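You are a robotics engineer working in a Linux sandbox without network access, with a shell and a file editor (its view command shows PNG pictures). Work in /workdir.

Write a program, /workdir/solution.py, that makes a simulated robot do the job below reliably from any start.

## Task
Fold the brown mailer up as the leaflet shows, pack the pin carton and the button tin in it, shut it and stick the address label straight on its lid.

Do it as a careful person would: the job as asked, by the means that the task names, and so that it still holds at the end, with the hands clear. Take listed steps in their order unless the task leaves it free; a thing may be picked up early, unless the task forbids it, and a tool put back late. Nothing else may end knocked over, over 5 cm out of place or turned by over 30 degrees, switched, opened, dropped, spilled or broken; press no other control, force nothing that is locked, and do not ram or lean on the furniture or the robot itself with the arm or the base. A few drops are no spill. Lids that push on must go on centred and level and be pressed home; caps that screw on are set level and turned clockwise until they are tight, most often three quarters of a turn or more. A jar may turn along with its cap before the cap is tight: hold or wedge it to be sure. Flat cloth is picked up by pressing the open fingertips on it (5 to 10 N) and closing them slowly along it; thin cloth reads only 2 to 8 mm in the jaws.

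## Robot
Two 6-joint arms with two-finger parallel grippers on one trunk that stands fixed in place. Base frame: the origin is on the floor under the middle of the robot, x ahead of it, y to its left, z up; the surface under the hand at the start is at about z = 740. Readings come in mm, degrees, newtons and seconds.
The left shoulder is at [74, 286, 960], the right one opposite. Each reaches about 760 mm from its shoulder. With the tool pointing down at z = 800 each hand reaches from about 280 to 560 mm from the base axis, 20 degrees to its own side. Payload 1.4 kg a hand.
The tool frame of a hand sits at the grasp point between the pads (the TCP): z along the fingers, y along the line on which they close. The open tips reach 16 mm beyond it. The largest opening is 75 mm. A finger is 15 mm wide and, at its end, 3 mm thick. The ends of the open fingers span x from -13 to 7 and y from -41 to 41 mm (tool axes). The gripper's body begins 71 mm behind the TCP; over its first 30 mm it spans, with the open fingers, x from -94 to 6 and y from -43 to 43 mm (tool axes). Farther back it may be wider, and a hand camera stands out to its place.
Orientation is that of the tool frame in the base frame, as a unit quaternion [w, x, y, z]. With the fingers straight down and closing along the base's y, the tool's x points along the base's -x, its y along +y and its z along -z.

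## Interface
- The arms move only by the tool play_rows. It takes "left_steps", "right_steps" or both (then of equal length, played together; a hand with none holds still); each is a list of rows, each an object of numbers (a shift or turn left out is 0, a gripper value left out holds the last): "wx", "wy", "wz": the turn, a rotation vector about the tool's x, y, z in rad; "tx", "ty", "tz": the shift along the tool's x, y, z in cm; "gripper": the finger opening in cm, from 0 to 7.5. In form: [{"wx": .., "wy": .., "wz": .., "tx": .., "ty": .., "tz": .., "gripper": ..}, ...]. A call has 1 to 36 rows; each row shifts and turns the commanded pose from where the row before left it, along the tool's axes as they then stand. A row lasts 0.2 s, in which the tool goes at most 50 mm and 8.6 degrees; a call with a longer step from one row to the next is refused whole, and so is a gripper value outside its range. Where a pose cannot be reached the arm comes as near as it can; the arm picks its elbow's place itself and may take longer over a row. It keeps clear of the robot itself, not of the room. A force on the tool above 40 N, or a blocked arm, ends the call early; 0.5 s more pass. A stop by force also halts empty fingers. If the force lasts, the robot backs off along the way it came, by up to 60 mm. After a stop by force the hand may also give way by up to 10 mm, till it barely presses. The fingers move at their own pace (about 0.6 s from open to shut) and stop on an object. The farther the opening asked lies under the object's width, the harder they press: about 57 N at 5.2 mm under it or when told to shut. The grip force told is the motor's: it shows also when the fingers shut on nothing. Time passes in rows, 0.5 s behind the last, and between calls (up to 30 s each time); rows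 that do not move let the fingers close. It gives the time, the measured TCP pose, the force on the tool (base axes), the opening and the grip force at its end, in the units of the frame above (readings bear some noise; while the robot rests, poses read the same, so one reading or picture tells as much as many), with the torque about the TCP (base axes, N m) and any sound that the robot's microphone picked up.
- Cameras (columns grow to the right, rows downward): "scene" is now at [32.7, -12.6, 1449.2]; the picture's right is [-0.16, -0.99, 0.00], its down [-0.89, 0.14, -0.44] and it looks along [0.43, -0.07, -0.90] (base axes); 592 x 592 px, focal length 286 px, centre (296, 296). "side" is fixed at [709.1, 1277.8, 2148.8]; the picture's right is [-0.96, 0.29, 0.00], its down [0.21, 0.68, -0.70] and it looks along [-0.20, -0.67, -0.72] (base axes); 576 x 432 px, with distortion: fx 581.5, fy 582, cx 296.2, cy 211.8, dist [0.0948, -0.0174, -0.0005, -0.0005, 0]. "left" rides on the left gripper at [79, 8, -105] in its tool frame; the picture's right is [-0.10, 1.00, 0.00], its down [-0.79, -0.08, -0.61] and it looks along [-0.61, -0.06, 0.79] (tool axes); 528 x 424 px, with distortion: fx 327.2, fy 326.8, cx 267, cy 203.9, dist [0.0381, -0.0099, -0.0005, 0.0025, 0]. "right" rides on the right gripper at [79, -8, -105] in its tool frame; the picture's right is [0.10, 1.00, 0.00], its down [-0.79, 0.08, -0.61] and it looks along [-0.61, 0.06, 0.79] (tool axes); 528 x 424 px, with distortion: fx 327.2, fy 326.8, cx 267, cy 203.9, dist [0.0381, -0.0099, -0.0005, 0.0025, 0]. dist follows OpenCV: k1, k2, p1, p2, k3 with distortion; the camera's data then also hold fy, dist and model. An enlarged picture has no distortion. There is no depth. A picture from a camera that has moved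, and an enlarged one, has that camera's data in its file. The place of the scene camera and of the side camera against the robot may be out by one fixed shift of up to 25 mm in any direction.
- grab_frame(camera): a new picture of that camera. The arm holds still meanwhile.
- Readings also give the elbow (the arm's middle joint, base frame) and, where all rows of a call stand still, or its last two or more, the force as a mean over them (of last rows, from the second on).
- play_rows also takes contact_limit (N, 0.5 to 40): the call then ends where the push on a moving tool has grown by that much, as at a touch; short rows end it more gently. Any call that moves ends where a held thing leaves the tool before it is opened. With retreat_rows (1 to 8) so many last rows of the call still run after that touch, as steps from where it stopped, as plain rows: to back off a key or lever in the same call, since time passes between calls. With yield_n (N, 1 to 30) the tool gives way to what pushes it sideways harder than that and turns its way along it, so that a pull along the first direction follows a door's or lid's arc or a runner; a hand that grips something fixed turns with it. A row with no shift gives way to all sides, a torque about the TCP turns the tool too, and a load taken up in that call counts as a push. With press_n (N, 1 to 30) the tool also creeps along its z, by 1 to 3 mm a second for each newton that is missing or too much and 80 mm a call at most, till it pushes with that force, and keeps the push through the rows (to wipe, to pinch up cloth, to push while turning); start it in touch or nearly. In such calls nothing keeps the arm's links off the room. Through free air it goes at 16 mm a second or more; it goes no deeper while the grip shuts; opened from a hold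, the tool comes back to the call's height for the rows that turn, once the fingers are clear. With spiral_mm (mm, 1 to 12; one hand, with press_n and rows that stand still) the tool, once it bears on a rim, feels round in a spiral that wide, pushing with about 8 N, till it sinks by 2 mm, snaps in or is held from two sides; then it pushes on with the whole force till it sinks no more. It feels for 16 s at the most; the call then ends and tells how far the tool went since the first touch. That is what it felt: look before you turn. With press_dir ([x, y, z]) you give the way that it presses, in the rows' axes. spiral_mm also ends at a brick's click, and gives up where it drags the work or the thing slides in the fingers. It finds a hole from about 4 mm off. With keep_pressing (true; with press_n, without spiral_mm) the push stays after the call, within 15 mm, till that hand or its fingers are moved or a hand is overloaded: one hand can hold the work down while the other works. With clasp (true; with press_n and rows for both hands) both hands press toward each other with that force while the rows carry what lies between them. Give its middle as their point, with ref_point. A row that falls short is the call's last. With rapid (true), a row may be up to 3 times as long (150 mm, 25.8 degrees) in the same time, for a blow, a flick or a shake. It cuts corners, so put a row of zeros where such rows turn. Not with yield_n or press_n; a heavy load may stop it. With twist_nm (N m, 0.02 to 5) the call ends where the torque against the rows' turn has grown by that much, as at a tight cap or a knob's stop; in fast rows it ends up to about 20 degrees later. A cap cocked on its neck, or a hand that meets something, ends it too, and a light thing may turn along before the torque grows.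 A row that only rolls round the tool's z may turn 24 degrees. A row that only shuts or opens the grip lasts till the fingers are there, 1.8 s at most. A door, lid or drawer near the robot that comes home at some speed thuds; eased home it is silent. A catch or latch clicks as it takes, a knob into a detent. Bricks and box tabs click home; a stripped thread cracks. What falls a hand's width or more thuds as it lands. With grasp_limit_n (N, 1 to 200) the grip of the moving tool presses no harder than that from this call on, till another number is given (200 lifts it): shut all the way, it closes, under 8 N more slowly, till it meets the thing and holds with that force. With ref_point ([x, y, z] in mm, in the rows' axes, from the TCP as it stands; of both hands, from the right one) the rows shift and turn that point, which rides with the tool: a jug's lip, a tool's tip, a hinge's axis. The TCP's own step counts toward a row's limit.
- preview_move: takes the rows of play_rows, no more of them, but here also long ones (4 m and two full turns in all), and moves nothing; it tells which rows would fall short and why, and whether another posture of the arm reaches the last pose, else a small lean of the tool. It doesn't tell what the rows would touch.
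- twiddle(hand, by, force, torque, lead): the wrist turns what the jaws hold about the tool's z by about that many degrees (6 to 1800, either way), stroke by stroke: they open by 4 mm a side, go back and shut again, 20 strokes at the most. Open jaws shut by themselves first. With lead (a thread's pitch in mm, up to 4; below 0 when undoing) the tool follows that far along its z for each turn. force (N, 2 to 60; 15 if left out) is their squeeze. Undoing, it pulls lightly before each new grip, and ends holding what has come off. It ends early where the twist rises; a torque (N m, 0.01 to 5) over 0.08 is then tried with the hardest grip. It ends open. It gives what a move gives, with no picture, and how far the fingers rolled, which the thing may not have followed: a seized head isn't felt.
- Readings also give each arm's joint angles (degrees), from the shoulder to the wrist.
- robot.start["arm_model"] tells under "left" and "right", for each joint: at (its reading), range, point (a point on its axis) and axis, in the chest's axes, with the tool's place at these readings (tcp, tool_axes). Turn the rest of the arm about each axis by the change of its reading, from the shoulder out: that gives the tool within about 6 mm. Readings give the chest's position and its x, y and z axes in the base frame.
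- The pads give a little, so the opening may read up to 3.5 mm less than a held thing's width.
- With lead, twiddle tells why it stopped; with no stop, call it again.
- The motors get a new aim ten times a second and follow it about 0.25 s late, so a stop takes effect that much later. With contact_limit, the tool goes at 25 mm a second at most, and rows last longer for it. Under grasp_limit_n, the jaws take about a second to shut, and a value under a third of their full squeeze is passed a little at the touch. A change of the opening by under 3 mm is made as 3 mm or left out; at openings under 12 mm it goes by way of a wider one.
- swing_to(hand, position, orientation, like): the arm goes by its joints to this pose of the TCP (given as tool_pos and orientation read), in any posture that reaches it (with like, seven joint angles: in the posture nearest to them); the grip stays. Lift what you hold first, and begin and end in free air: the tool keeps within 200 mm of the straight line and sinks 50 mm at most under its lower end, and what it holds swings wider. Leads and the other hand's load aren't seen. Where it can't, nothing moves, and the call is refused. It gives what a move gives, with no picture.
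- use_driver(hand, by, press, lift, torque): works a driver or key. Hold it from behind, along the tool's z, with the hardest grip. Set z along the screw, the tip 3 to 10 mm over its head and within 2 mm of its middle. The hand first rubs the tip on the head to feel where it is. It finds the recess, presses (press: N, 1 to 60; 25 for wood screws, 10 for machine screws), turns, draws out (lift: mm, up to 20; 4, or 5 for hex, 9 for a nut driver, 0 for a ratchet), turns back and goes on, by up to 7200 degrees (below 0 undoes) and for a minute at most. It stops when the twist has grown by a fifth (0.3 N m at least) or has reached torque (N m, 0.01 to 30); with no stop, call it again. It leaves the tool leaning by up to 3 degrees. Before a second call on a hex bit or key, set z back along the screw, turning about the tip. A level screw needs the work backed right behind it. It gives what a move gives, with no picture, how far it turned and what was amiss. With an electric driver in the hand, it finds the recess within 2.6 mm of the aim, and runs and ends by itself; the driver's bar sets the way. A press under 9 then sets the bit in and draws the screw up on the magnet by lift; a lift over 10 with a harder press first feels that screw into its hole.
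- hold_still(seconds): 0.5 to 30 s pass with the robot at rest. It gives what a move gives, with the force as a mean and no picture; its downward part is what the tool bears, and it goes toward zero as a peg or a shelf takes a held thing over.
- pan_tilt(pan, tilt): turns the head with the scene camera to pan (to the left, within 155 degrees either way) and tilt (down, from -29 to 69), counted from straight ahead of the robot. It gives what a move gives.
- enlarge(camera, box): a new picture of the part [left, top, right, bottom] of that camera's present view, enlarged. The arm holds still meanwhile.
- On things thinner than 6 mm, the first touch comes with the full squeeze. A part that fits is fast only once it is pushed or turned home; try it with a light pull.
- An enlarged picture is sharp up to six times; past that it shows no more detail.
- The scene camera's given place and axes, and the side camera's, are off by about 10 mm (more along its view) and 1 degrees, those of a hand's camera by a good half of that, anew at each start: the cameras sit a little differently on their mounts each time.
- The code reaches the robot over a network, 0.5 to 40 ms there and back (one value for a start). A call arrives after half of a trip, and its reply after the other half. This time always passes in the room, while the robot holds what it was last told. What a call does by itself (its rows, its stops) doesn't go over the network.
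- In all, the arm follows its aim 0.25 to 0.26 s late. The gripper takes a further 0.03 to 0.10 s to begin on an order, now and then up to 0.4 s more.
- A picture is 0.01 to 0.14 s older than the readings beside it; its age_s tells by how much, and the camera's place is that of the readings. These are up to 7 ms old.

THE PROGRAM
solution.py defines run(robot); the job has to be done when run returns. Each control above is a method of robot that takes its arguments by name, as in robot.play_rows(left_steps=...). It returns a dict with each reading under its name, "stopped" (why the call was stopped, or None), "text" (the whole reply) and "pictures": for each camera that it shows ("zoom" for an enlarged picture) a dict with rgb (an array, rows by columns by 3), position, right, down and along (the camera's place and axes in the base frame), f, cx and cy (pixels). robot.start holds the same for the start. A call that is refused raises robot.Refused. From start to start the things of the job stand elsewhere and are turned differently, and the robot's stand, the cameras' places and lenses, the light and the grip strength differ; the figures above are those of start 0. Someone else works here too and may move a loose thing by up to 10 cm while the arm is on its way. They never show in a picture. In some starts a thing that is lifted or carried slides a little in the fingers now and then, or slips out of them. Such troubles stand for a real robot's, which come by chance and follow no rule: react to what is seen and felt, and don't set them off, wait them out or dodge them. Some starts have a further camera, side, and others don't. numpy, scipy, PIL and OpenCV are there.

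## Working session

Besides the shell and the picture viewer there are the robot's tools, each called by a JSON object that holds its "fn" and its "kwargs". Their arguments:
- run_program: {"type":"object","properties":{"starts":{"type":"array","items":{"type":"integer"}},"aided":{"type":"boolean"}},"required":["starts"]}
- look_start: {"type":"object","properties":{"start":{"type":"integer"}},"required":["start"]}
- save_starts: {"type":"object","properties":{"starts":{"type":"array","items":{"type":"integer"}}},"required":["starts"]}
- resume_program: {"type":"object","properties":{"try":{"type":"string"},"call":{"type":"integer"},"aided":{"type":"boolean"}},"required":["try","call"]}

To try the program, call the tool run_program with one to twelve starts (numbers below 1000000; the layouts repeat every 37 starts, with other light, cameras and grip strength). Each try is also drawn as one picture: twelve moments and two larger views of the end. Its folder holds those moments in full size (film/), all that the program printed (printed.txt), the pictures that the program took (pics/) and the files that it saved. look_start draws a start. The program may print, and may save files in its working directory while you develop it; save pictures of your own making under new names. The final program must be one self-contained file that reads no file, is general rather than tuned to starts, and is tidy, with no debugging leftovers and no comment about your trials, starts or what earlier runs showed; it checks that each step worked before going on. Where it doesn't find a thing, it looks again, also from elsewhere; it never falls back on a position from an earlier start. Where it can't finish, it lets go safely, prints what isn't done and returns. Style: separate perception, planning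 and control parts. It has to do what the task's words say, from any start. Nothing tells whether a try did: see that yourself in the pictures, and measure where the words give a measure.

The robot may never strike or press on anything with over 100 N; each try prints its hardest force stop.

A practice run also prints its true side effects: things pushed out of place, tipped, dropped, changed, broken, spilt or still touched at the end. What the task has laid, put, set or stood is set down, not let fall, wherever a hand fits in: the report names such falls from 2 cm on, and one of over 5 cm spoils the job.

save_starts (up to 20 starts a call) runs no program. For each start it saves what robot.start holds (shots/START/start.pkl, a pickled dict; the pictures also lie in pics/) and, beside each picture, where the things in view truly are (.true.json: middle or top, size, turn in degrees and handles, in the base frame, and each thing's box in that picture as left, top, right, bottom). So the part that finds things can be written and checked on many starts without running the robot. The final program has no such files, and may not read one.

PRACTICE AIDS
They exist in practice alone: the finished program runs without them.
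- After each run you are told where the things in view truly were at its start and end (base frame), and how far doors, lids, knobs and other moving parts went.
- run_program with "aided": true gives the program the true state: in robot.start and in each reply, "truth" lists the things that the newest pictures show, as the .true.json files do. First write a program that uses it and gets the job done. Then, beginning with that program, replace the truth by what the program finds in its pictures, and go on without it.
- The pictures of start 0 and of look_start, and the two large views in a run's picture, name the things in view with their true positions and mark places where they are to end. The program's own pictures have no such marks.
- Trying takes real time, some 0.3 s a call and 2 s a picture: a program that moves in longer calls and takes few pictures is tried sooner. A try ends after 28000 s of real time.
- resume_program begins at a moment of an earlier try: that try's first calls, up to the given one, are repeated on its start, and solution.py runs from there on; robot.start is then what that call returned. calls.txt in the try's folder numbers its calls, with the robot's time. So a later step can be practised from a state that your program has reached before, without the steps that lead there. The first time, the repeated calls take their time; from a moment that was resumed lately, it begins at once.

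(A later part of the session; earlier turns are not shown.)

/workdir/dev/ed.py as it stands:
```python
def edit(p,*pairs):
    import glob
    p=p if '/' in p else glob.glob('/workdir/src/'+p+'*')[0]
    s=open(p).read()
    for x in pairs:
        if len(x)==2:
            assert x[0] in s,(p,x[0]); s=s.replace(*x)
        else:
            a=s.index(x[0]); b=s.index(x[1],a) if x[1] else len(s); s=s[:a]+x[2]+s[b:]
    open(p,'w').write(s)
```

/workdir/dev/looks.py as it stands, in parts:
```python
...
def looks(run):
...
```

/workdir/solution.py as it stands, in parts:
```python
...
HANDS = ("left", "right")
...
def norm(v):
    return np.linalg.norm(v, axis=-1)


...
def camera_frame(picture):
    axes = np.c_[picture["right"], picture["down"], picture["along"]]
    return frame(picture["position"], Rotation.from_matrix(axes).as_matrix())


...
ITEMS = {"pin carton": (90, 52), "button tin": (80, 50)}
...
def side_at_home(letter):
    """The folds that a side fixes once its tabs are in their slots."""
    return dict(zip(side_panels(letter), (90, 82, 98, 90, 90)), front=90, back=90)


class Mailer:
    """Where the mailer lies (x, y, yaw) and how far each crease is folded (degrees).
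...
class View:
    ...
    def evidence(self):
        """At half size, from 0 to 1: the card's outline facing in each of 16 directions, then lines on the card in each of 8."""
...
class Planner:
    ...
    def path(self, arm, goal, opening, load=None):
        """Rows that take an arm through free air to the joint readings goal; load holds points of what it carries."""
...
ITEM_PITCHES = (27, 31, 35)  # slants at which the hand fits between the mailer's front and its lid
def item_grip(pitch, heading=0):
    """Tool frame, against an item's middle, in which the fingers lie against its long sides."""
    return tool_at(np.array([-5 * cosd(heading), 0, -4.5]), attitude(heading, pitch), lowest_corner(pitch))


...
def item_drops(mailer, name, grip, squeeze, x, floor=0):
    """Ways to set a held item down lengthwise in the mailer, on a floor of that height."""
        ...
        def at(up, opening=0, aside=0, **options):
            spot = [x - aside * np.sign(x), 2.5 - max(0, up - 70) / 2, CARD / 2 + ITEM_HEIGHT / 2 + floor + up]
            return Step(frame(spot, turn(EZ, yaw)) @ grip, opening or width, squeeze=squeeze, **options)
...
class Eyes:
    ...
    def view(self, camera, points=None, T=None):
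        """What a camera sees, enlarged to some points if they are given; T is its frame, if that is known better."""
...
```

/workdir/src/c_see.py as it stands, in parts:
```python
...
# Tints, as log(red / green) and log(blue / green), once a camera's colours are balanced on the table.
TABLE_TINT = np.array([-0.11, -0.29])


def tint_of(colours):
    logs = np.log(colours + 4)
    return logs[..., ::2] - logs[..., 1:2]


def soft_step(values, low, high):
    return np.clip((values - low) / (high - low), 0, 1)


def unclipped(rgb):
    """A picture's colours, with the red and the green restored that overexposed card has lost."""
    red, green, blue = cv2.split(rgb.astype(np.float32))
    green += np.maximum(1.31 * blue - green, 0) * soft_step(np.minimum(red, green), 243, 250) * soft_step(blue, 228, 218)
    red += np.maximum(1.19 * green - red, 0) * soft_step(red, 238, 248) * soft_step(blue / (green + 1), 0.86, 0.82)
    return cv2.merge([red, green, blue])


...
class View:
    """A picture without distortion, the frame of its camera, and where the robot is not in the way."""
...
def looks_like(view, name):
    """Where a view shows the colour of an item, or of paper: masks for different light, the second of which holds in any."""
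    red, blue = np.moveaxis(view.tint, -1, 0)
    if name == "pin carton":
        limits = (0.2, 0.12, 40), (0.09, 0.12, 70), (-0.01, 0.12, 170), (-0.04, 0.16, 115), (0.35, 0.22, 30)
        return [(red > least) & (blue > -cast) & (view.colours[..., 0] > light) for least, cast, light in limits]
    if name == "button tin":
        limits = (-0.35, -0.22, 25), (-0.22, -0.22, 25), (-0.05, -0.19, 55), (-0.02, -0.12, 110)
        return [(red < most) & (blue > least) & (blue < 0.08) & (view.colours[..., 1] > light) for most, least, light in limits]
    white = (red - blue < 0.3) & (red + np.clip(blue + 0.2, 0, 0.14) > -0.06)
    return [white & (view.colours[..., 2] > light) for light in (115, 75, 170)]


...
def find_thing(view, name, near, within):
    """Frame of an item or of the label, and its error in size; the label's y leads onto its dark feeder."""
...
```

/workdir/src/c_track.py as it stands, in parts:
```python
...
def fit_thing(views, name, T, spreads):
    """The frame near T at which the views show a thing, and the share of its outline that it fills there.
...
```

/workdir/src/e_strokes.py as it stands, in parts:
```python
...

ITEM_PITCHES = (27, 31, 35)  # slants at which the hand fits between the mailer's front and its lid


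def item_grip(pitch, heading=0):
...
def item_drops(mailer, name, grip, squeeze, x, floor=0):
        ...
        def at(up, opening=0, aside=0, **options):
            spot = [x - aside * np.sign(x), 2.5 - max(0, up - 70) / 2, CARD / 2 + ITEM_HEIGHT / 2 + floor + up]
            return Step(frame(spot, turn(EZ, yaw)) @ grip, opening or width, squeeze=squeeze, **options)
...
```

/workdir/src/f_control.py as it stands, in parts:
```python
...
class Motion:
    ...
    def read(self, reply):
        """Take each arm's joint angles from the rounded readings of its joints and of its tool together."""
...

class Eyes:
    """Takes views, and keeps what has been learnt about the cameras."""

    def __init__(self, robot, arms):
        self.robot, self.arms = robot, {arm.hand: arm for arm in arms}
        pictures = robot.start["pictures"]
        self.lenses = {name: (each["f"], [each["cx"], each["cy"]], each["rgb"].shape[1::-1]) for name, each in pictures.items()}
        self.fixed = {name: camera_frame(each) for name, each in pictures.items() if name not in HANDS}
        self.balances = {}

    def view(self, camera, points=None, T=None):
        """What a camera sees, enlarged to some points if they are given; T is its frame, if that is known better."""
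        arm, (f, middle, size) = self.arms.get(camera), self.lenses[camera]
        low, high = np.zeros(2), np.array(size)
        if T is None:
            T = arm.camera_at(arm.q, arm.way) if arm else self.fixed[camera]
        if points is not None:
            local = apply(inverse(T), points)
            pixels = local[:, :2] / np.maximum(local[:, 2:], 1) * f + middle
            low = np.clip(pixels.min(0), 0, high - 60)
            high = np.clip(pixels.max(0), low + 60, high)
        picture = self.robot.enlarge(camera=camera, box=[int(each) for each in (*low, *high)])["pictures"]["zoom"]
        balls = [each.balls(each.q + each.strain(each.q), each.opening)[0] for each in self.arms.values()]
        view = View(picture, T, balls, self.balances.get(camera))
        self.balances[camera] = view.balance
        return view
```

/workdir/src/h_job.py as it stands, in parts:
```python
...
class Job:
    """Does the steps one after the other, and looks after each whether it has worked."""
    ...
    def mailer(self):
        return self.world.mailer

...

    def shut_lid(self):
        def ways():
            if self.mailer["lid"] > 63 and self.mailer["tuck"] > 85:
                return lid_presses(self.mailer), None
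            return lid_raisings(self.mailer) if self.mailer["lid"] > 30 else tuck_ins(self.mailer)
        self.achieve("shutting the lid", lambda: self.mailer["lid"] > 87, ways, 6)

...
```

```bash
cd /workdir && sed -n 45,135p src/e_strokes.py && sed -n 206,236p src/e_strokes.py && sed -n 436,517p src/e_strokes.py && cat dev/looks.py && ls runs/156_start205/pics | head -80 && sed -n '/^def fit_thing/,$p' src/c_track.py
```

```text
def side_grips(mailer, held=None):
    """Ways to hold the mailer by a finished side wall, in another shape if that is given."""
    strokes, held = [], held or mailer
    for (letter, x), heading, pitch in product((("L", -89.9), ("R", 89.9)), (90, -90), (0, 15, 28, 40)):
        if mailer.side_is_home(letter) and mailer["tuck"] < 25:
            R = attitude(heading, pitch)
            above, on = (tool_at(np.array([x, -10, 34]) - back * R[:, 2], R) for back in (85, 0))
            tipped = held.folded("base") @ on
            foot = apply(inverse(tipped), [93.3 * np.sign(held["heel"]), 0, 0])
            strokes.append(Stroke([Step(above, 36), Step(on, 36, exact=True), Step(on, 0, wait=0.2),
                                   Step(tipped, 0, force=-4 * EZ, foot=foot, shape=held)],
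                                  [Step(on, 0), Step(on, 36, wait=0.2), Step(above, 36)], (), side_panels(letter), 10))
    return roomy(strokes, mailer)


def rim_presses(mailer):
    """Ways to hold the mailer down by the top of a side wall, clear of the lid's wings."""
    strokes = []
    for (letter, x), heading, pitch, lean in product((("L", -89), ("R", 89)), (90, -90), (0, 15, 30, 42), (17, 23)):
        R = turn(EY, lean * np.sign(x)) @ attitude(heading, pitch)
        above, near, on = (Step(tool_at(np.array([x, -18, z]) - back * R[:, 2], R, lowest_corner(pitch)), 0)
                           for z, back in ((70, 60), (66, 0), (60, 0)))
        work = [above, near._replace(exact=True), on._replace(pace=3), on._replace(pace=5, force=-10 * EZ)]
        strokes.append(Stroke(work, [on._replace(pace=5), near, above], [x, -18, 0], side_panels(letter), -lean))
    return roomy(strokes, mailer.but(lid=60), 1)


def with_holds(mailer, strokes, within=150):
    """The strokes, and the ways in which the other hand can hold the mailer without meeting what they fold."""
    def room(step, shape):
        balls, moved = Arm.hand_balls(step.pose[None], step.opening)[0], gap(shape.frames, mailer.frames)[1] > 0.01
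        return np.min(shape.distances(balls)[moved] - Arm.RADII[:len(balls)], initial=500)

    shapes = {step.shape for stroke in strokes[:1] for step in stroke.steps if step.shape}
    holds = side_grips(mailer) + presses(mailer, within)
    return strokes, [hold for hold in holds if all(room(hold.work[-1], shape) > 8 for shape in shapes)]


def firm_spots(mailer):
    """What there is of the mailer for a hand that presses on it to keep clear of, and the points that can be pressed on."""
    if mailer["lid"] > 85:
        return Mailer(mailer.place), np.array(list(product((-64, 64), (-30, 30), [59])))
    low = [name for letter in "LR" if mailer.slope("inner" + letter) < 16 for name in side_panels(letter)[:3]]
    mailer = mailer.but(**dict.fromkeys(low, 0))
    half = [(62, 0), (122, 0), (182, 0), (115, -80), (115, 80), (45, -80), (45, 100), (100, 170), (40, 235)]
    spots = np.c_[mirrored(half), np.ones(2 * len(half))]
    return mailer, spots[mailer.distances(spots)[mailer.flat].min(0) < 2]


def hovering(poses):
    return frame(25 * EZ) @ poses @ frame(-50 * EZ)


def dragging(poses, force=9):
    """The stroke of one of two hands that slide the mailer; all but the last three steps of its leave are the slide."""
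    def at(pose, pull=0):
        return Step(pose, 0, 5 + 6 * np.any(pull), force=force * (TABLE_FRICTION * pull - EZ), foot=lowest_corner(90))
    pulls = unit(np.gradient(poses[:, :3] @ np.r_[TIP, 1], axis=0))
    work = [Step(hovering(poses[0]), 0), Step(frame(14 * EZ) @ poses[0], 0, 20), Step(poses[0], 0, 5), at(poses[0])]
    slide = [at(pose, pull) for pose, pull in zip(poses, pulls)] + [at(poses[-1])]
    return Stroke(work, slide + [Step(frame(6 * EZ) @ poses[-1], 0, 8), Step(hovering(poses[-1]), 0, 25)])


def lid_holds():
    """Ways to hold the shut mailer under two fingertips."""
    strokes = []
    for heading, pitch in product(range(0, 360, 20), (7, 22, 36)):
        above, near, on = (Step(tool_at(z * EZ, attitude(heading, pitch), lowest_corner(pitch)), 64, pace)
                           for z, pace in ((115, 15), (68, 15), (58, 4)))
        strokes.append(Stroke([above, near, on, on._replace(force=-7 * EZ)], [on, above], (), ["lid"]))
    return strokes


def handles(mailer, degrees):
    """Ways in which one hand can take hold of the mailer to move it, and to turn it by so many degrees."""
    if mailer["lid"] > 85:
        return lid_holds() if degrees < 6 else []
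    return wall_holds(mailer, mailer.but(front=max(mailer["front"], 86))) if mailer["front"] > 60 else []


def towing(grip, moves):
    """The stroke of a hand that takes hold of the mailer and leads it through some moves."""
    held = grip.work[-1]._replace(pace=10)
    poses = moves @ held.pose
    if held.opening:
        pulls = TABLE_FRICTION * norm(held.force) * unit(np.gradient(poses[:, :3, 3], axis=0))
        tow = [held._replace(pose=pose, force=held.force + pull) for pose, pull in zip(poses, pulls)]
    else:
        tow = [held._replace(pose=frame(1.5 * EZ) @ pose, force=None) for pose in poses]
    return Stroke(grip.work + tow, [step._replace(pose=moves[-1] @ step.pose) for step in grip.leave])

def gripped(mailer, name):
    """The mailer once a flap is between shut fingers, which cannot lie as low as the flap can."""
    return mailer.but(**{name: mailer[name] + max(0, 33 - mailer.slope(name))})


def pinches(mailer, name, course, way_back, wait=0, press=0):
    """Ways to take a flap by its faces and to lead the mailer through the shapes of a course and of the way back."""
    first = gripped(mailer, name)
    under = 57 * sind(first[name] - mailer[name]) + np.interp(first.slope(name), [33, 70], [7, 12]) + 2 * abs(mailer["heel"])
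    nearest = ((under + 3) * cosd(first.slope(name)) + 1 - first.crease(name)[2, 3]) / sind(first.slope(name))
    reach = 120 if any(abs(mailer[each]) > 15 for each in hanging_on(name)[1:] if "ear" in each) else 140
    strokes = []
    for x, radius, heading, pitch in (grip for grip in GRIPS[name] if abs(grip[0]) < reach):
        radius = max(radius, nearest + 7 * sind(pitch))

        def at(shape, opening, back=0, **options):
            angle = shape[name]
            R = turn(EX, angle - 90) @ attitude(heading, pitch)
            spot = over_flap(angle, radius, x) + over_flap(angle + 90, max(0, opening / 2 - under)) - back * R[:, 2]
            return Step(shape.crease(name) @ tool_at(spot, R), opening, shape=shape, **options)
        work = [at(first, under + 16, 70)._replace(shape=mailer), at(first, under + 16, exact=True), at(first, 0, wait=0.2)]
        work += [at(shape, 0, force=-press * EZ if press else None) for shape in course]
        work[-1] = work[-1]._replace(wait=wait)
        if course[-1]["heel"]:
            work[-1] = work[-1]._replace(foot=apply(inverse(work[-1].pose), [93.3 * np.sign(course[-1]["heel"]), -54, 0]))
        leave = [at(shape, 0) for shape in way_back]
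        leave += [leave[-1]._replace(opening=26, wait=0.2), leave[-1]._replace(opening=30, pose=leave[-1].pose @ frame(-70 * EZ))]
        strokes.append(Stroke(work, leave, (), hanging_on(name) if abs(x) > 90 else [name]))
    return roomy(strokes, mailer)


def lid_grips(mailer):
    """Ways to hold the upright lid, and by it the mailer, at a side whose wing is not yet folded."""
    strokes = []
    for (name, side), pitch, y in product((("wingL", -1), ("wingR", 1)), (50, 58, 66), (150, 165)):
        def at(opening, back=0, **options):
            ahead = 49 * sind(max(0, mailer[name])) if opening else 0
            return astride_lid(mailer, "lid", side, pitch, (-20, y, ahead / 2), opening + ahead, back, **options)
        if mailer[name] < 45:
            work, leave = [at(36, 95), at(36, exact=True), at(0, wait=0.4)], [at(30, wait=0.4), at(30, 95)]
            strokes.append(Stroke(work, leave, (), [name, "lid"]))
    return roomy(strokes, mailer)


def tuck_folds(mailer, top):
    """Ways to push the tuck flap over while the other hand keeps the lid upright, or at least the mailer in place."""
    firm = 5.5 if mailer["tuck"] < 15 else 2.5
    strokes = [stroke for x in (-45, 45) for stroke in pushes(mailer, "tuck", top, (x, 37), 7, firm=firm)]
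    return strokes, lid_grips(mailer) or wall_holds(mailer, mailer)


def tuck_ins(mailer):
    """Ways to lower the lid astride its front crease; the leading fingertip guides the tuck flap behind the front wall.

    The trailing fingertip first loads the lid's spring, so that the lid does not give way when the flap is bent.
    """
    lid, tuck, strokes = mailer["lid"], mailer["tuck"], []
    for heading, pitch, slant in product((0, 180), (10, 25, 40, 50), (8, 18)):
        def step(shape, spot, finger, opening, roll=0, pace=5, **options):
            tip = lowest_corner(pitch, -finger * cosd(heading) * opening / 2)
            R = turn(EX, roll) @ attitude(heading, pitch)
            return Step(tool_at(spot + 10 * cosd(heading) * EX, R, tip), opening, pace, foot=tip, shape=shape, **options)

        def lowering(lid, tuck=tuck, out=199, off=0, up=0, roll=0, push=0, **options):
            shape = mailer.but(lid=lid, tuck=tuck)
            spot = apply(shape.folded("lid"), [0, out, -CARD / 2 - off]) + up * EZ
            return step(shape, spot, -1, 75, roll, 7, force=push * shape.folded("lid")[:3, 2], **options)

        def guiding(lid, tuck, radius, push=0, **options):
            shape, roll = mailer.but(lid=lid, tuck=tuck), np.interp(tuck, [36, 60, 100], [-12, 0, slant])
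            spot = apply(shape.folded("tuck"), [0, 216.6 + radius, -CARD / 2])
            force = shape.folded("tuck")[:3, 2] * max(0, tuck - mailer["tuck"]) / 20 + shape.folded("lid")[:3, 2] * push
            opening = min(75, (radius * sind(tuck) + CARD) / cosd(lid - roll))
            return step(shape, spot, 1, opening, roll, 4, force=force, **options)._replace(foot=TIP)
        work = [lowering(lid, off=8, up=60), lowering(lid, off=8, exact=True)]
        work += [lowering(angle, roll=roll, push=1.3) for angle, roll in zip(np.linspace(lid, 52, 4), (0, 0, -5, -10))]
        work += [guiding(52, angle, 38) for angle in (36, 55, 72, 88, 104)]
        work += [guiding(53, 112, 36, wait=0.6), guiding(62, 113, 31, 1), guiding(71, 110, 23, 2),
                 guiding(78, 103, 17, 2.5, wait=0.6)]
        work += [lowering(80, 96, 186, push=2, wait=0.4), lowering(91, 88, 194, push=3),
                 lowering(91, 88, 194, push=8, wait=4)]
        leave = [lowering(91, 88, 194), lowering(91, 88, 194, up=70)]
        strokes.append(Stroke(work, leave, [0, -30, 0], ["lid", "tuck"], slant / 2))
    return roomy(strokes, mailer), rim_presses(mailer)


def lid_raisings(mailer):
    """Ways to bend a half shut lid back by the edge of its flap, so that it has the spring again that tucking in needs."""
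    strokes = []
    for heading, pitch in product((0, 180), (10, 25, 40, 55)):
        def at(lid, off=0, up=0, **options):
            shape = mailer.but(lid=lid)
            spot = apply(shape.folded("tuck"), [0, 268.7, 0]) + [0, -6 - off, up - 16]
            return Step(tool_at(spot, attitude(heading, pitch)), 0, 8, shape=shape, **options)
        work = [at(mailer["lid"], 14, 50), at(mailer["lid"], 14)]
        work += [at(lid, force=1.5 * EY) for lid in np.linspace(mailer["lid"], -22, 7)]
        leave = [work[-1]._replace(wait=5), at(-8), at(2, 8), at(2, 14, 50)]
        strokes.append(Stroke(work, leave, (), ["tuck"]))
    return roomy(strokes, mailer), rim_presses(mailer)


def lid_presses(mailer):
    """Ways to press the lid home."""
    shut, strokes = mailer.but(lid=91, tuck=89), []
    for heading, pitch in product(range(0, 360, 30), (10, 25)):
        def at(shape, up=0, **options):
            spot = apply(shape.folded("lid"), [0, 200, -CARD / 2]) + up * EZ
            return Step(tool_at(spot, attitude(heading, pitch), lowest_corner(pitch)), 0, 6, shape=shape, **options)
        work = [at(mailer, 60), at(mailer, 10)] + [at(shape) for shape in mailer.towards(shut, 3)]
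        strokes.append(Stroke(work + [at(shut, force=-14 * EZ, wait=8)], [at(shut), at(shut, 70)], [0, -34, 0], ["lid"]))
    return roomy(strokes, mailer)


import sys, glob, cv2, numpy as np
def looks(run):
    d=f'runs/{run}/pics/'
    ns=sorted(int(f.split('/')[-1].split('_')[0]) for f in glob.glob(d+'*zoom.png'))
    en=[(int(l.split()[0]),float(l.split()[1])) for l in open(f'runs/{run}/calls.txt') if 'enlarge' in l and l.split()[0].isdigit()]
    G=[]
    for (c,t),n in zip(en,ns):
        if G and G[-1][-1][0]==c-1: G[-1].append((c,t,d+f'{n:03d}_zoom.png'))
        else: G.append([(c,t,d+f'{n:03d}_zoom.png')])
    return G
def tile(e,S=250):
    im=cv2.imread(e[2]); h,w=im.shape[:2]; s=(S-1)/max(h,w)
    im=cv2.resize(im,None,fx=s,fy=s,interpolation=cv2.INTER_AREA); t=np.zeros((S,S,3),np.uint8); t[:im.shape[0],:im.shape[1]]=im
    cv2.putText(t,f'{e[0]} {e[1]:.0f}s',(3,14),0,.5,(0,255,255),1); return t
000_left.json
000_left.png
000_right.json
000_right.png
000_scene.json
000_scene.png
000_side.json
000_side.png
004_zoom.json
004_zoom.png
008_zoom.json
008_zoom.png
009_zoom.json
009_zoom.png
013_zoom.json
013_zoom.png
014_zoom.json
014_zoom.png
018_zoom.json
018_zoom.png
019_zoom.json
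019_zoom.png
022_zoom.json
022_zoom.png
024_zoom.json
024_zoom.png
027_zoom.json
027_zoom.png
029_zoom.json
029_zoom.png
032_zoom.json
032_zoom.png
034_zoom.json
034_zoom.png
037_zoom.json
037_zoom.png
039_zoom.json
039_zoom.png
042_zoom.json
042_zoom.png
044_zoom.json
044_zoom.png
047_zoom.json
047_zoom.png
049_zoom.json
049_zoom.png
052_zoom.json
052_zoom.png
057_zoom.json
057_zoom.png
059_zoom.json
059_zoom.png
062_zoom.json
062_zoom.png
064_zoom.json
064_zoom.png
067_zoom.json
067_zoom.png
069_zoom.json
069_zoom.png
072_zoom.json
072_zoom.png
074_zoom.json
074_zoom.png
077_zoom.json
077_zoom.png
079_zoom.json
079_zoom.png
082_zoom.json
082_zoom.png
084_zoom.json
084_zoom.png
086_zoom.json
086_zoom.png
089_zoom.json
089_zoom.png
090_zoom.json
090_zoom.png
091_zoom.json
091_zoom.png
def fit_thing(views, name, T, spreads):
    """The frame near T at which the views show a thing, and the share of its outline that it fills there.

    spreads tells how unsure T is: degrees about its axes, then mm along them.
    """
    outline, half = rectangle(*ITEMS.get(name, LABEL)), (name in ITEMS) * ITEM_HEIGHT / 2 * EZ
    corners, spreads = np.vstack([outline - half, outline + half]), np.r_[np.radians(spreads[:3]), spreads[3:]]
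    freedoms = np.diag(spreads)[spreads > 0]
    likenesses, areas = [row_sums(view, likeness(view, name)) for view in views], [row_sums(view, 1) for view in views]

    def total(images, values):
        points = apply(T @ small_frame(values @ freedoms), corners)
        return sum(sum_within(view, sums, points) * (view.depth(T[:3, 3]) / view.f) ** 2 for view, sums in zip(views, images))

    values = np.zeros(len(freedoms))
    for size in (1, -0.3):
        simplex = values + size * np.eye(len(values) + 1)[:, 1:]
        values = minimize(lambda each: 12 * each @ each - total(likenesses, each), values, method="Nelder-Mead",
                          options=dict(initial_simplex=simplex, xatol=0.01, fatol=0.5)).x
    return T @ small_frame(values @ freedoms), (1 + total(likenesses, values) / (total(areas, values) + 100)) / 2
```

```bash
cd /workdir && ls runs | tail -42 && ls runs/156_start208 && sed -n 690,715p runs/156_start208/calls.txt | cut -c1-260 && cat dev/ends.py
```

```text
152_start58
152_start60
152_start61
152_start81
152_start87
153_start136
153_start137
153_start138
153_start139
153_start140
153_start141
153_start144
153_start149
153_start151
153_start152
153_start156
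153_start164
154_start185
154_start187
154_start190
154_start191
154_start192
154_start194
154_start195
154_start196
154_start197
154_start198
154_start203
154_start219
155_start195
156_start199
156_start200
156_start202
156_start204
156_start205
156_start206
156_start207
156_start208
156_start209
156_start216
156_start217
156_start220
calls.txt
film
film.png
pics
printed.txt
solution.py
690 1695.9 s play_rows
691 1698.6 s play_rows
692 1703.7 s play_rows
693 1708.7 s play_rows
694 1708.8 s enlarge
695 1708.8 s enlarge
696 1708.9 s enlarge
697 1709.0 s enlarge
698 1717.5 s play_rows
699 1717.5 s enlarge
700 1717.6 s enlarge
701 1720.2 s play_rows
702 1721.1 s play_rows
703 1722.1 s play_rows
704 1723.0 s play_rows
705 1724.8 s play_rows
706 1728.7 s play_rows
707 1731.0 s play_rows
708 1733.4 s play_rows
709 1738.7 s play_rows
710 1741.6 s play_rows
711 1741.7 s enlarge
712 1741.7 s enlarge
713 1741.8 s enlarge
714 1741.8 s enlarge
715 1748.7 s play_rows
import sys, glob, cv2, numpy as np
run=sys.argv[1]; tiles=[]
for d in sorted(glob.glob(f'runs/{run}_start*')):
    fs=sorted(glob.glob(d+'/pics/*.png'),key=lambda f:int(f.split('/')[-1].split('_')[0]))
    row=[]
    z=[f for f in fs if 'zoom' in f][-4:]
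    for f in z[:int(sys.argv[2])]:
        im=cv2.imread(f); h,w=im.shape[:2]; s=int(min(h,w)*0.3)
        im=cv2.resize(im[h//2-s:h//2+s,w//2-s:w//2+s],(250,250),interpolation=cv2.INTER_AREA)
        cv2.putText(im,d.split('start')[1],(4,18),0,0.6,(0,255,255),2); row.append(im)
    tiles.append(np.hstack(row))
n=6//int(sys.argv[2])
while len(tiles)%n: tiles.append(tiles[0]*0)
cv2.imwrite('/tmp/m.png',np.vstack([np.hstack(tiles[i:i+n]) for i in range(0,len(tiles),n)]))
```

```bash
cd /workdir && cat > /tmp/e.py <<'EOF'
exec(open('dev/ed.py').read())
import re
def sub(f,old,new):
    s=open(f).read(); assert s.count(old)==1,(f,old,s.count(old)); open(f,'w').write(s.replace(old,new))
sub('src/c_see.py','''TABLE_TINT = np.array([-0.11, -0.29])
''','''TABLE_TINT = np.array([-0.11, -0.29])
GRIPPER_TINT = np.array([0.03, -0.07])
''')
sub('src/c_see.py','''def unclipped(rgb):''','''def colour_cast(picture):
    """The tint that a hand's camera adds to the grey of the gripper, which fills the bottom of its picture."""
    return tint_of(np.median(picture["rgb"][350:400, 170:400], (0, 1))) - GRIPPER_TINT


def without_cast(rgb, cast):
    """Colours without a strong cast; where the red is overexposed, it is told from the green and the blue."""
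    red, green, blue = cv2.split(rgb / np.exp([cast[0], 0, cast[1]]))
    likely = green * np.interp(cv2.blur(blue / (green + 1), (3, 3)), [0.78, 0.84, 0.98, 1.03], [1.19, 1, 1, 1.25])
    return cv2.merge([red + np.maximum(likely - red, 0) * soft_step(rgb[..., 0], 238, 248), green, blue])


def unclipped(rgb):''')
sub('src/c_see.py','''    return np.clip((values - low) / (high - low), 0, 1)''','''    return np.clip((values - low) / (high - low), 0, 1)''')
sub('src/c_see.py','soft_step(rgb[..., 0], 238, 248), green, blue])','soft_step(rgb[..., 0].astype(float), 238, 248), green, blue])')
sub('src/f_control.py' if 'class Eyes' in open('src/f_control.py').read() else 'src/g_hands.py','''        self.balances = {}
''','''        self.casts = {hand: colour_cast(pictures[hand]) for hand in HANDS}
        self.balances = {}
''')
sub('src/f_control.py','''["pictures"]["zoom"]
''','''["pictures"]["zoom"]
        if arm and norm(self.casts[camera]) > 0.35:  # more than the balance on the table makes up for
            picture = {**picture, "rgb": without_cast(picture["rgb"], self.casts[camera])}
''')
EOF
python3 /tmp/e.py && cat src/*.py > solution.py && cat > /tmp/t.py <<'EOF'
import sys,json,glob; sys.path[:0]=['.','dev']
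from solution import *
from looks import looks
def pic(f):
    p=json.load(open(f[:-4]+'.json')); p['rgb']=cv2.imread(f)[...,::-1].copy(); return p
cast=colour_cast(pic('runs/156_start205/pics/000_left.png')); print(cast)
ns=sorted(norm(colour_cast(pic(f))) for h in HANDS for f in glob.glob(f'runs/15[2-6]_start*/pics/000_{h}.png')); print(np.round(ns[-6:],2))
E={e[0]:e for g in looks('156_start205') for e in g}
rows=[];bal=None
for c in (6,17,31,88,90,92,100):
    p=pic(E[c][2]); raw=p['rgb']; p['rgb']=without_cast(raw,cast)
    v=View(p,camera_frame(p),[],bal); bal=v.balance
    out=[c,None if bal is None else bal.round(2)]
    if c>80:
        eye,al=v.T[:3,3],v.T[:3,2]; near=eye+al*(748.5-eye[2])/al[2]
        for name in ITEMS:
            T,err=find_thing(v,name,near,200)
            out+=[name,round(float(err),1),None if T is None else (T[:2,3].round(),round(fit_thing([v],name,T,[0,0,3,5,5,0])[1],2))]
    print(*out)
    a=np.dstack([v.card,v.table,looks_like(v,'paper')[0]])*255
    b=np.dstack([looks_like(v,'pin carton')[1],looks_like(v,'button tin')[1],looks_like(v,'pin carton')[0]])*255
    rows.append(np.vstack([cv2.resize(np.clip(x,0,255).astype(np.uint8),(210,170),interpolation=cv2.INTER_AREA) for x in (raw,v.colours,a,b)]))
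cv2.imwrite('/tmp/m.png',np.hstack(rows)[...,::-1])
# room for the drop
import solution as S, inspect
src=inspect.getsource(item_drops)
for y in (2.5,5.5,7.5):
    exec(src.replace('2.5 - max',f'{y} - max'),S.__dict__)
    print(y,[[len(S.item_drops(Mailer([400,0,-90],**{**side_at_home('L'),**side_at_home('R')},lid=l),'button tin',item_grip(p),12,34)) for p in ITEM_PITCHES] for l in (-10,-5,0,3,6,10)])
EOF
python3 /tmp/t.py; sed -n '/^def roomy/,/^def /p' src/*.py; sed -n '/^def likeness/,/^def /p' src/c_track.py
```

```text
[ 0.57263317 -0.24365756]
[0.24 0.25 0.25 0.25 0.28 0.62]
6 [1.25 1.23 1.28]
17 [1.25 1.23 1.28]
31 [1.25 1.23 1.28]
88 [1.25 1.23 1.28] pin carton 1.3 (array([609., 335.]), np.float64(0.83)) button tin inf None
90 [1.25 1.23 1.28] pin carton 2.3 (array([599., 308.]), np.float64(0.8)) button tin inf None
92 [1.25 1.23 1.28] pin carton 4.0 (array([577., 295.]), np.float64(0.82)) button tin 0.5 (array([385., 464.]), np.float64(0.8))
100 [1.25 1.23 1.28] pin carton 2.4 (array([597., 309.]), np.float64(0.79)) button tin inf None
2.5 [[1, 1, 1], [1, 1, 1], [1, 1, 1], [0, 1, 1], [0, 0, 1], [0, 0, 0]]
5.5 [[1, 1, 1], [1, 1, 1], [1, 1, 1], [0, 1, 1], [0, 0, 1], [0, 0, 0]]
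7.5 [[1, 1, 1], [1, 1, 1], [0, 1, 1], [0, 1, 1], [0, 0, 1], [0, 0, 0]]
def roomy(strokes, mailer, least=2):
    """Those strokes in which the hand keeps clear of the mailer; more room is a merit."""
    kept = []
    for stroke in strokes:
        room = stroke.room(Arm.hand_balls(stroke.poses, stroke.openings), mailer)
        if room >= least:
            stroke.merit += 2 * min(room, 10) + min(room, 22)
            kept.append(stroke)
    return kept


def clearance(balls, solids):
def likeness(view, name):
    """For each pixel, from -1 to 1, how much it looks like a thing rather than like its surroundings."""
    own = looks_like(view, name)[1]
    if name in ITEMS:
        return np.where(own, 1, 0.3 - 1.3 * np.maximum(view.table, view.card))
    return 2.0 * cv2.morphologyEx(own.astype(np.uint8), cv2.MORPH_CLOSE, np.ones((7, 7))) - 1


def row_sums(view, image):
```

View /tmp/m.png

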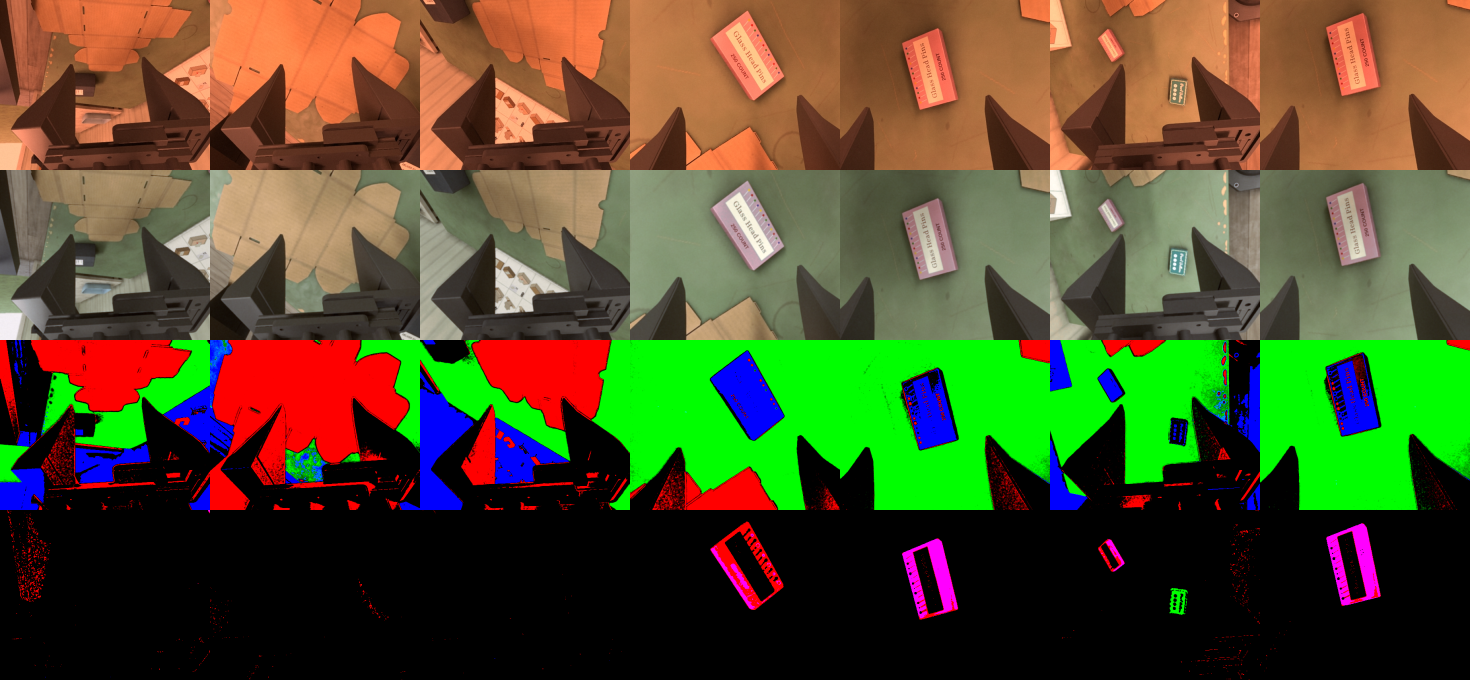

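```bash
cd /workdir && cat > /tmp/e.py <<'EOF'
def sub(f,old,new):
    s=open(f).read(); assert s.count(old)==1,(f,old,s.count(old)); open(f,'w').write(s.replace(old,new))
sub('src/e_strokes.py','''mailer's front and its lid
''','''mailer's front and its lid
SET_BACK = {"pin carton": 2.5, "button tin": 5.5}  # behind the mailer's middle, to leave room for the tuck flap
''')
sub('src/e_strokes.py','2.5 - max(0, up - 70) / 2','SET_BACK[name] - max(0, up - 70) / 2')
sub('src/h_job.py','''    def shut_lid(self):
''','''    def shut_lid(self):
        """A lid that has sprung up again has to look all the more surely shut."""
''')
sub('src/h_job.py','self.mailer["lid"] > 87, ways, 6','self.mailer["lid"] > 87 + min(self.tried, 3) / 2, ways, 6')
EOF
python3 /tmp/e.py && cat src/*.py > solution.py && cp solution.py old/solution_c24.py && cp -r src old/src_c24 && diff old/solution_c23.py solution.py; awk 'length>130' solution.py; python3 - <<'EOF'
import pickle,glob
from solution import *
st=pickle.load(open(sorted(glob.glob('shots/*/start.pkl'))[0],'rb'))
class R:
    start=st
    def enlarge(camera,box): return {"pictures":{"zoom":st["pictures"][camera]}}
j=Job(R); e=j.hands.eyes; print(e.casts)
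for c in e.lenses: e.view(c).evidence
e.casts['left']=np.array([.57,-.24]); v=e.view('left'); print(v.colours.dtype,v.evidence.shape)
m=Mailer([400,0,-90],**{**side_at_home('L'),**side_at_home('R')})
print([len(item_drops(m,n,item_grip(31),12,34)) for n in ITEMS])
EOF
```

```text
512a513
> GRIPPER_TINT = np.array([0.03, -0.07])
523a525,536
> def colour_cast(picture):
>     """The tint that a hand's camera adds to the grey of the gripper, which fills the bottom of its picture."""
>     return tint_of(np.median(picture["rgb"][350:400, 170:400], (0, 1))) - GRIPPER_TINT
> 
> 
> def without_cast(rgb, cast):
>     """Colours without a strong cast; where the red is overexposed, it is told from the green and the blue."""
>     red, green, blue = cv2.split(rgb / np.exp([cast[0], 0, cast[1]]))
>     likely = green * np.interp(cv2.blur(blue / (green + 1), (3, 3)), [0.78, 0.84, 0.98, 1.03], [1.19, 1, 1, 1.25])
>     return cv2.merge([red + np.maximum(likely - red, 0) * soft_step(rgb[..., 0].astype(float), 238, 248), green, blue])
> 
> 
2028a2042
> SET_BACK = {"pin carton": 2.5, "button tin": 5.5}  # behind the mailer's middle, to leave room for the tuck flap
2057c2071
<             spot = [x - aside * np.sign(x), 2.5 - max(0, up - 70) / 2, CARD / 2 + ITEM_HEIGHT / 2 + floor + up]
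---
>             spot = [x - aside * np.sign(x), SET_BACK[name] - max(0, up - 70) / 2, CARD / 2 + ITEM_HEIGHT / 2 + floor + up]
2310a2325
>         self.casts = {hand: colour_cast(pictures[hand]) for hand in HANDS}
2324a2340,2341
>         if arm and norm(self.casts[camera]) > 0.35:  # more than the balance on the table makes up for
>             picture = {**picture, "rgb": without_cast(picture["rgb"], self.casts[camera])}
2891a2909
>         """A lid that has sprung up again has to look all the more surely shut."""
2896c2914
<         self.achieve("shutting the lid", lambda: self.mailer["lid"] > 87, ways, 6)
---
>         self.achieve("shutting the lid", lambda: self.mailer["lid"] > 87 + min(self.tried, 3) / 2, ways, 6)
{'left': array([ 0.15026182, -0.19731477]), 'right': array([-0.05564243,  0.07      ])}
float32 (212, 264, 24)
[1, 1]
```

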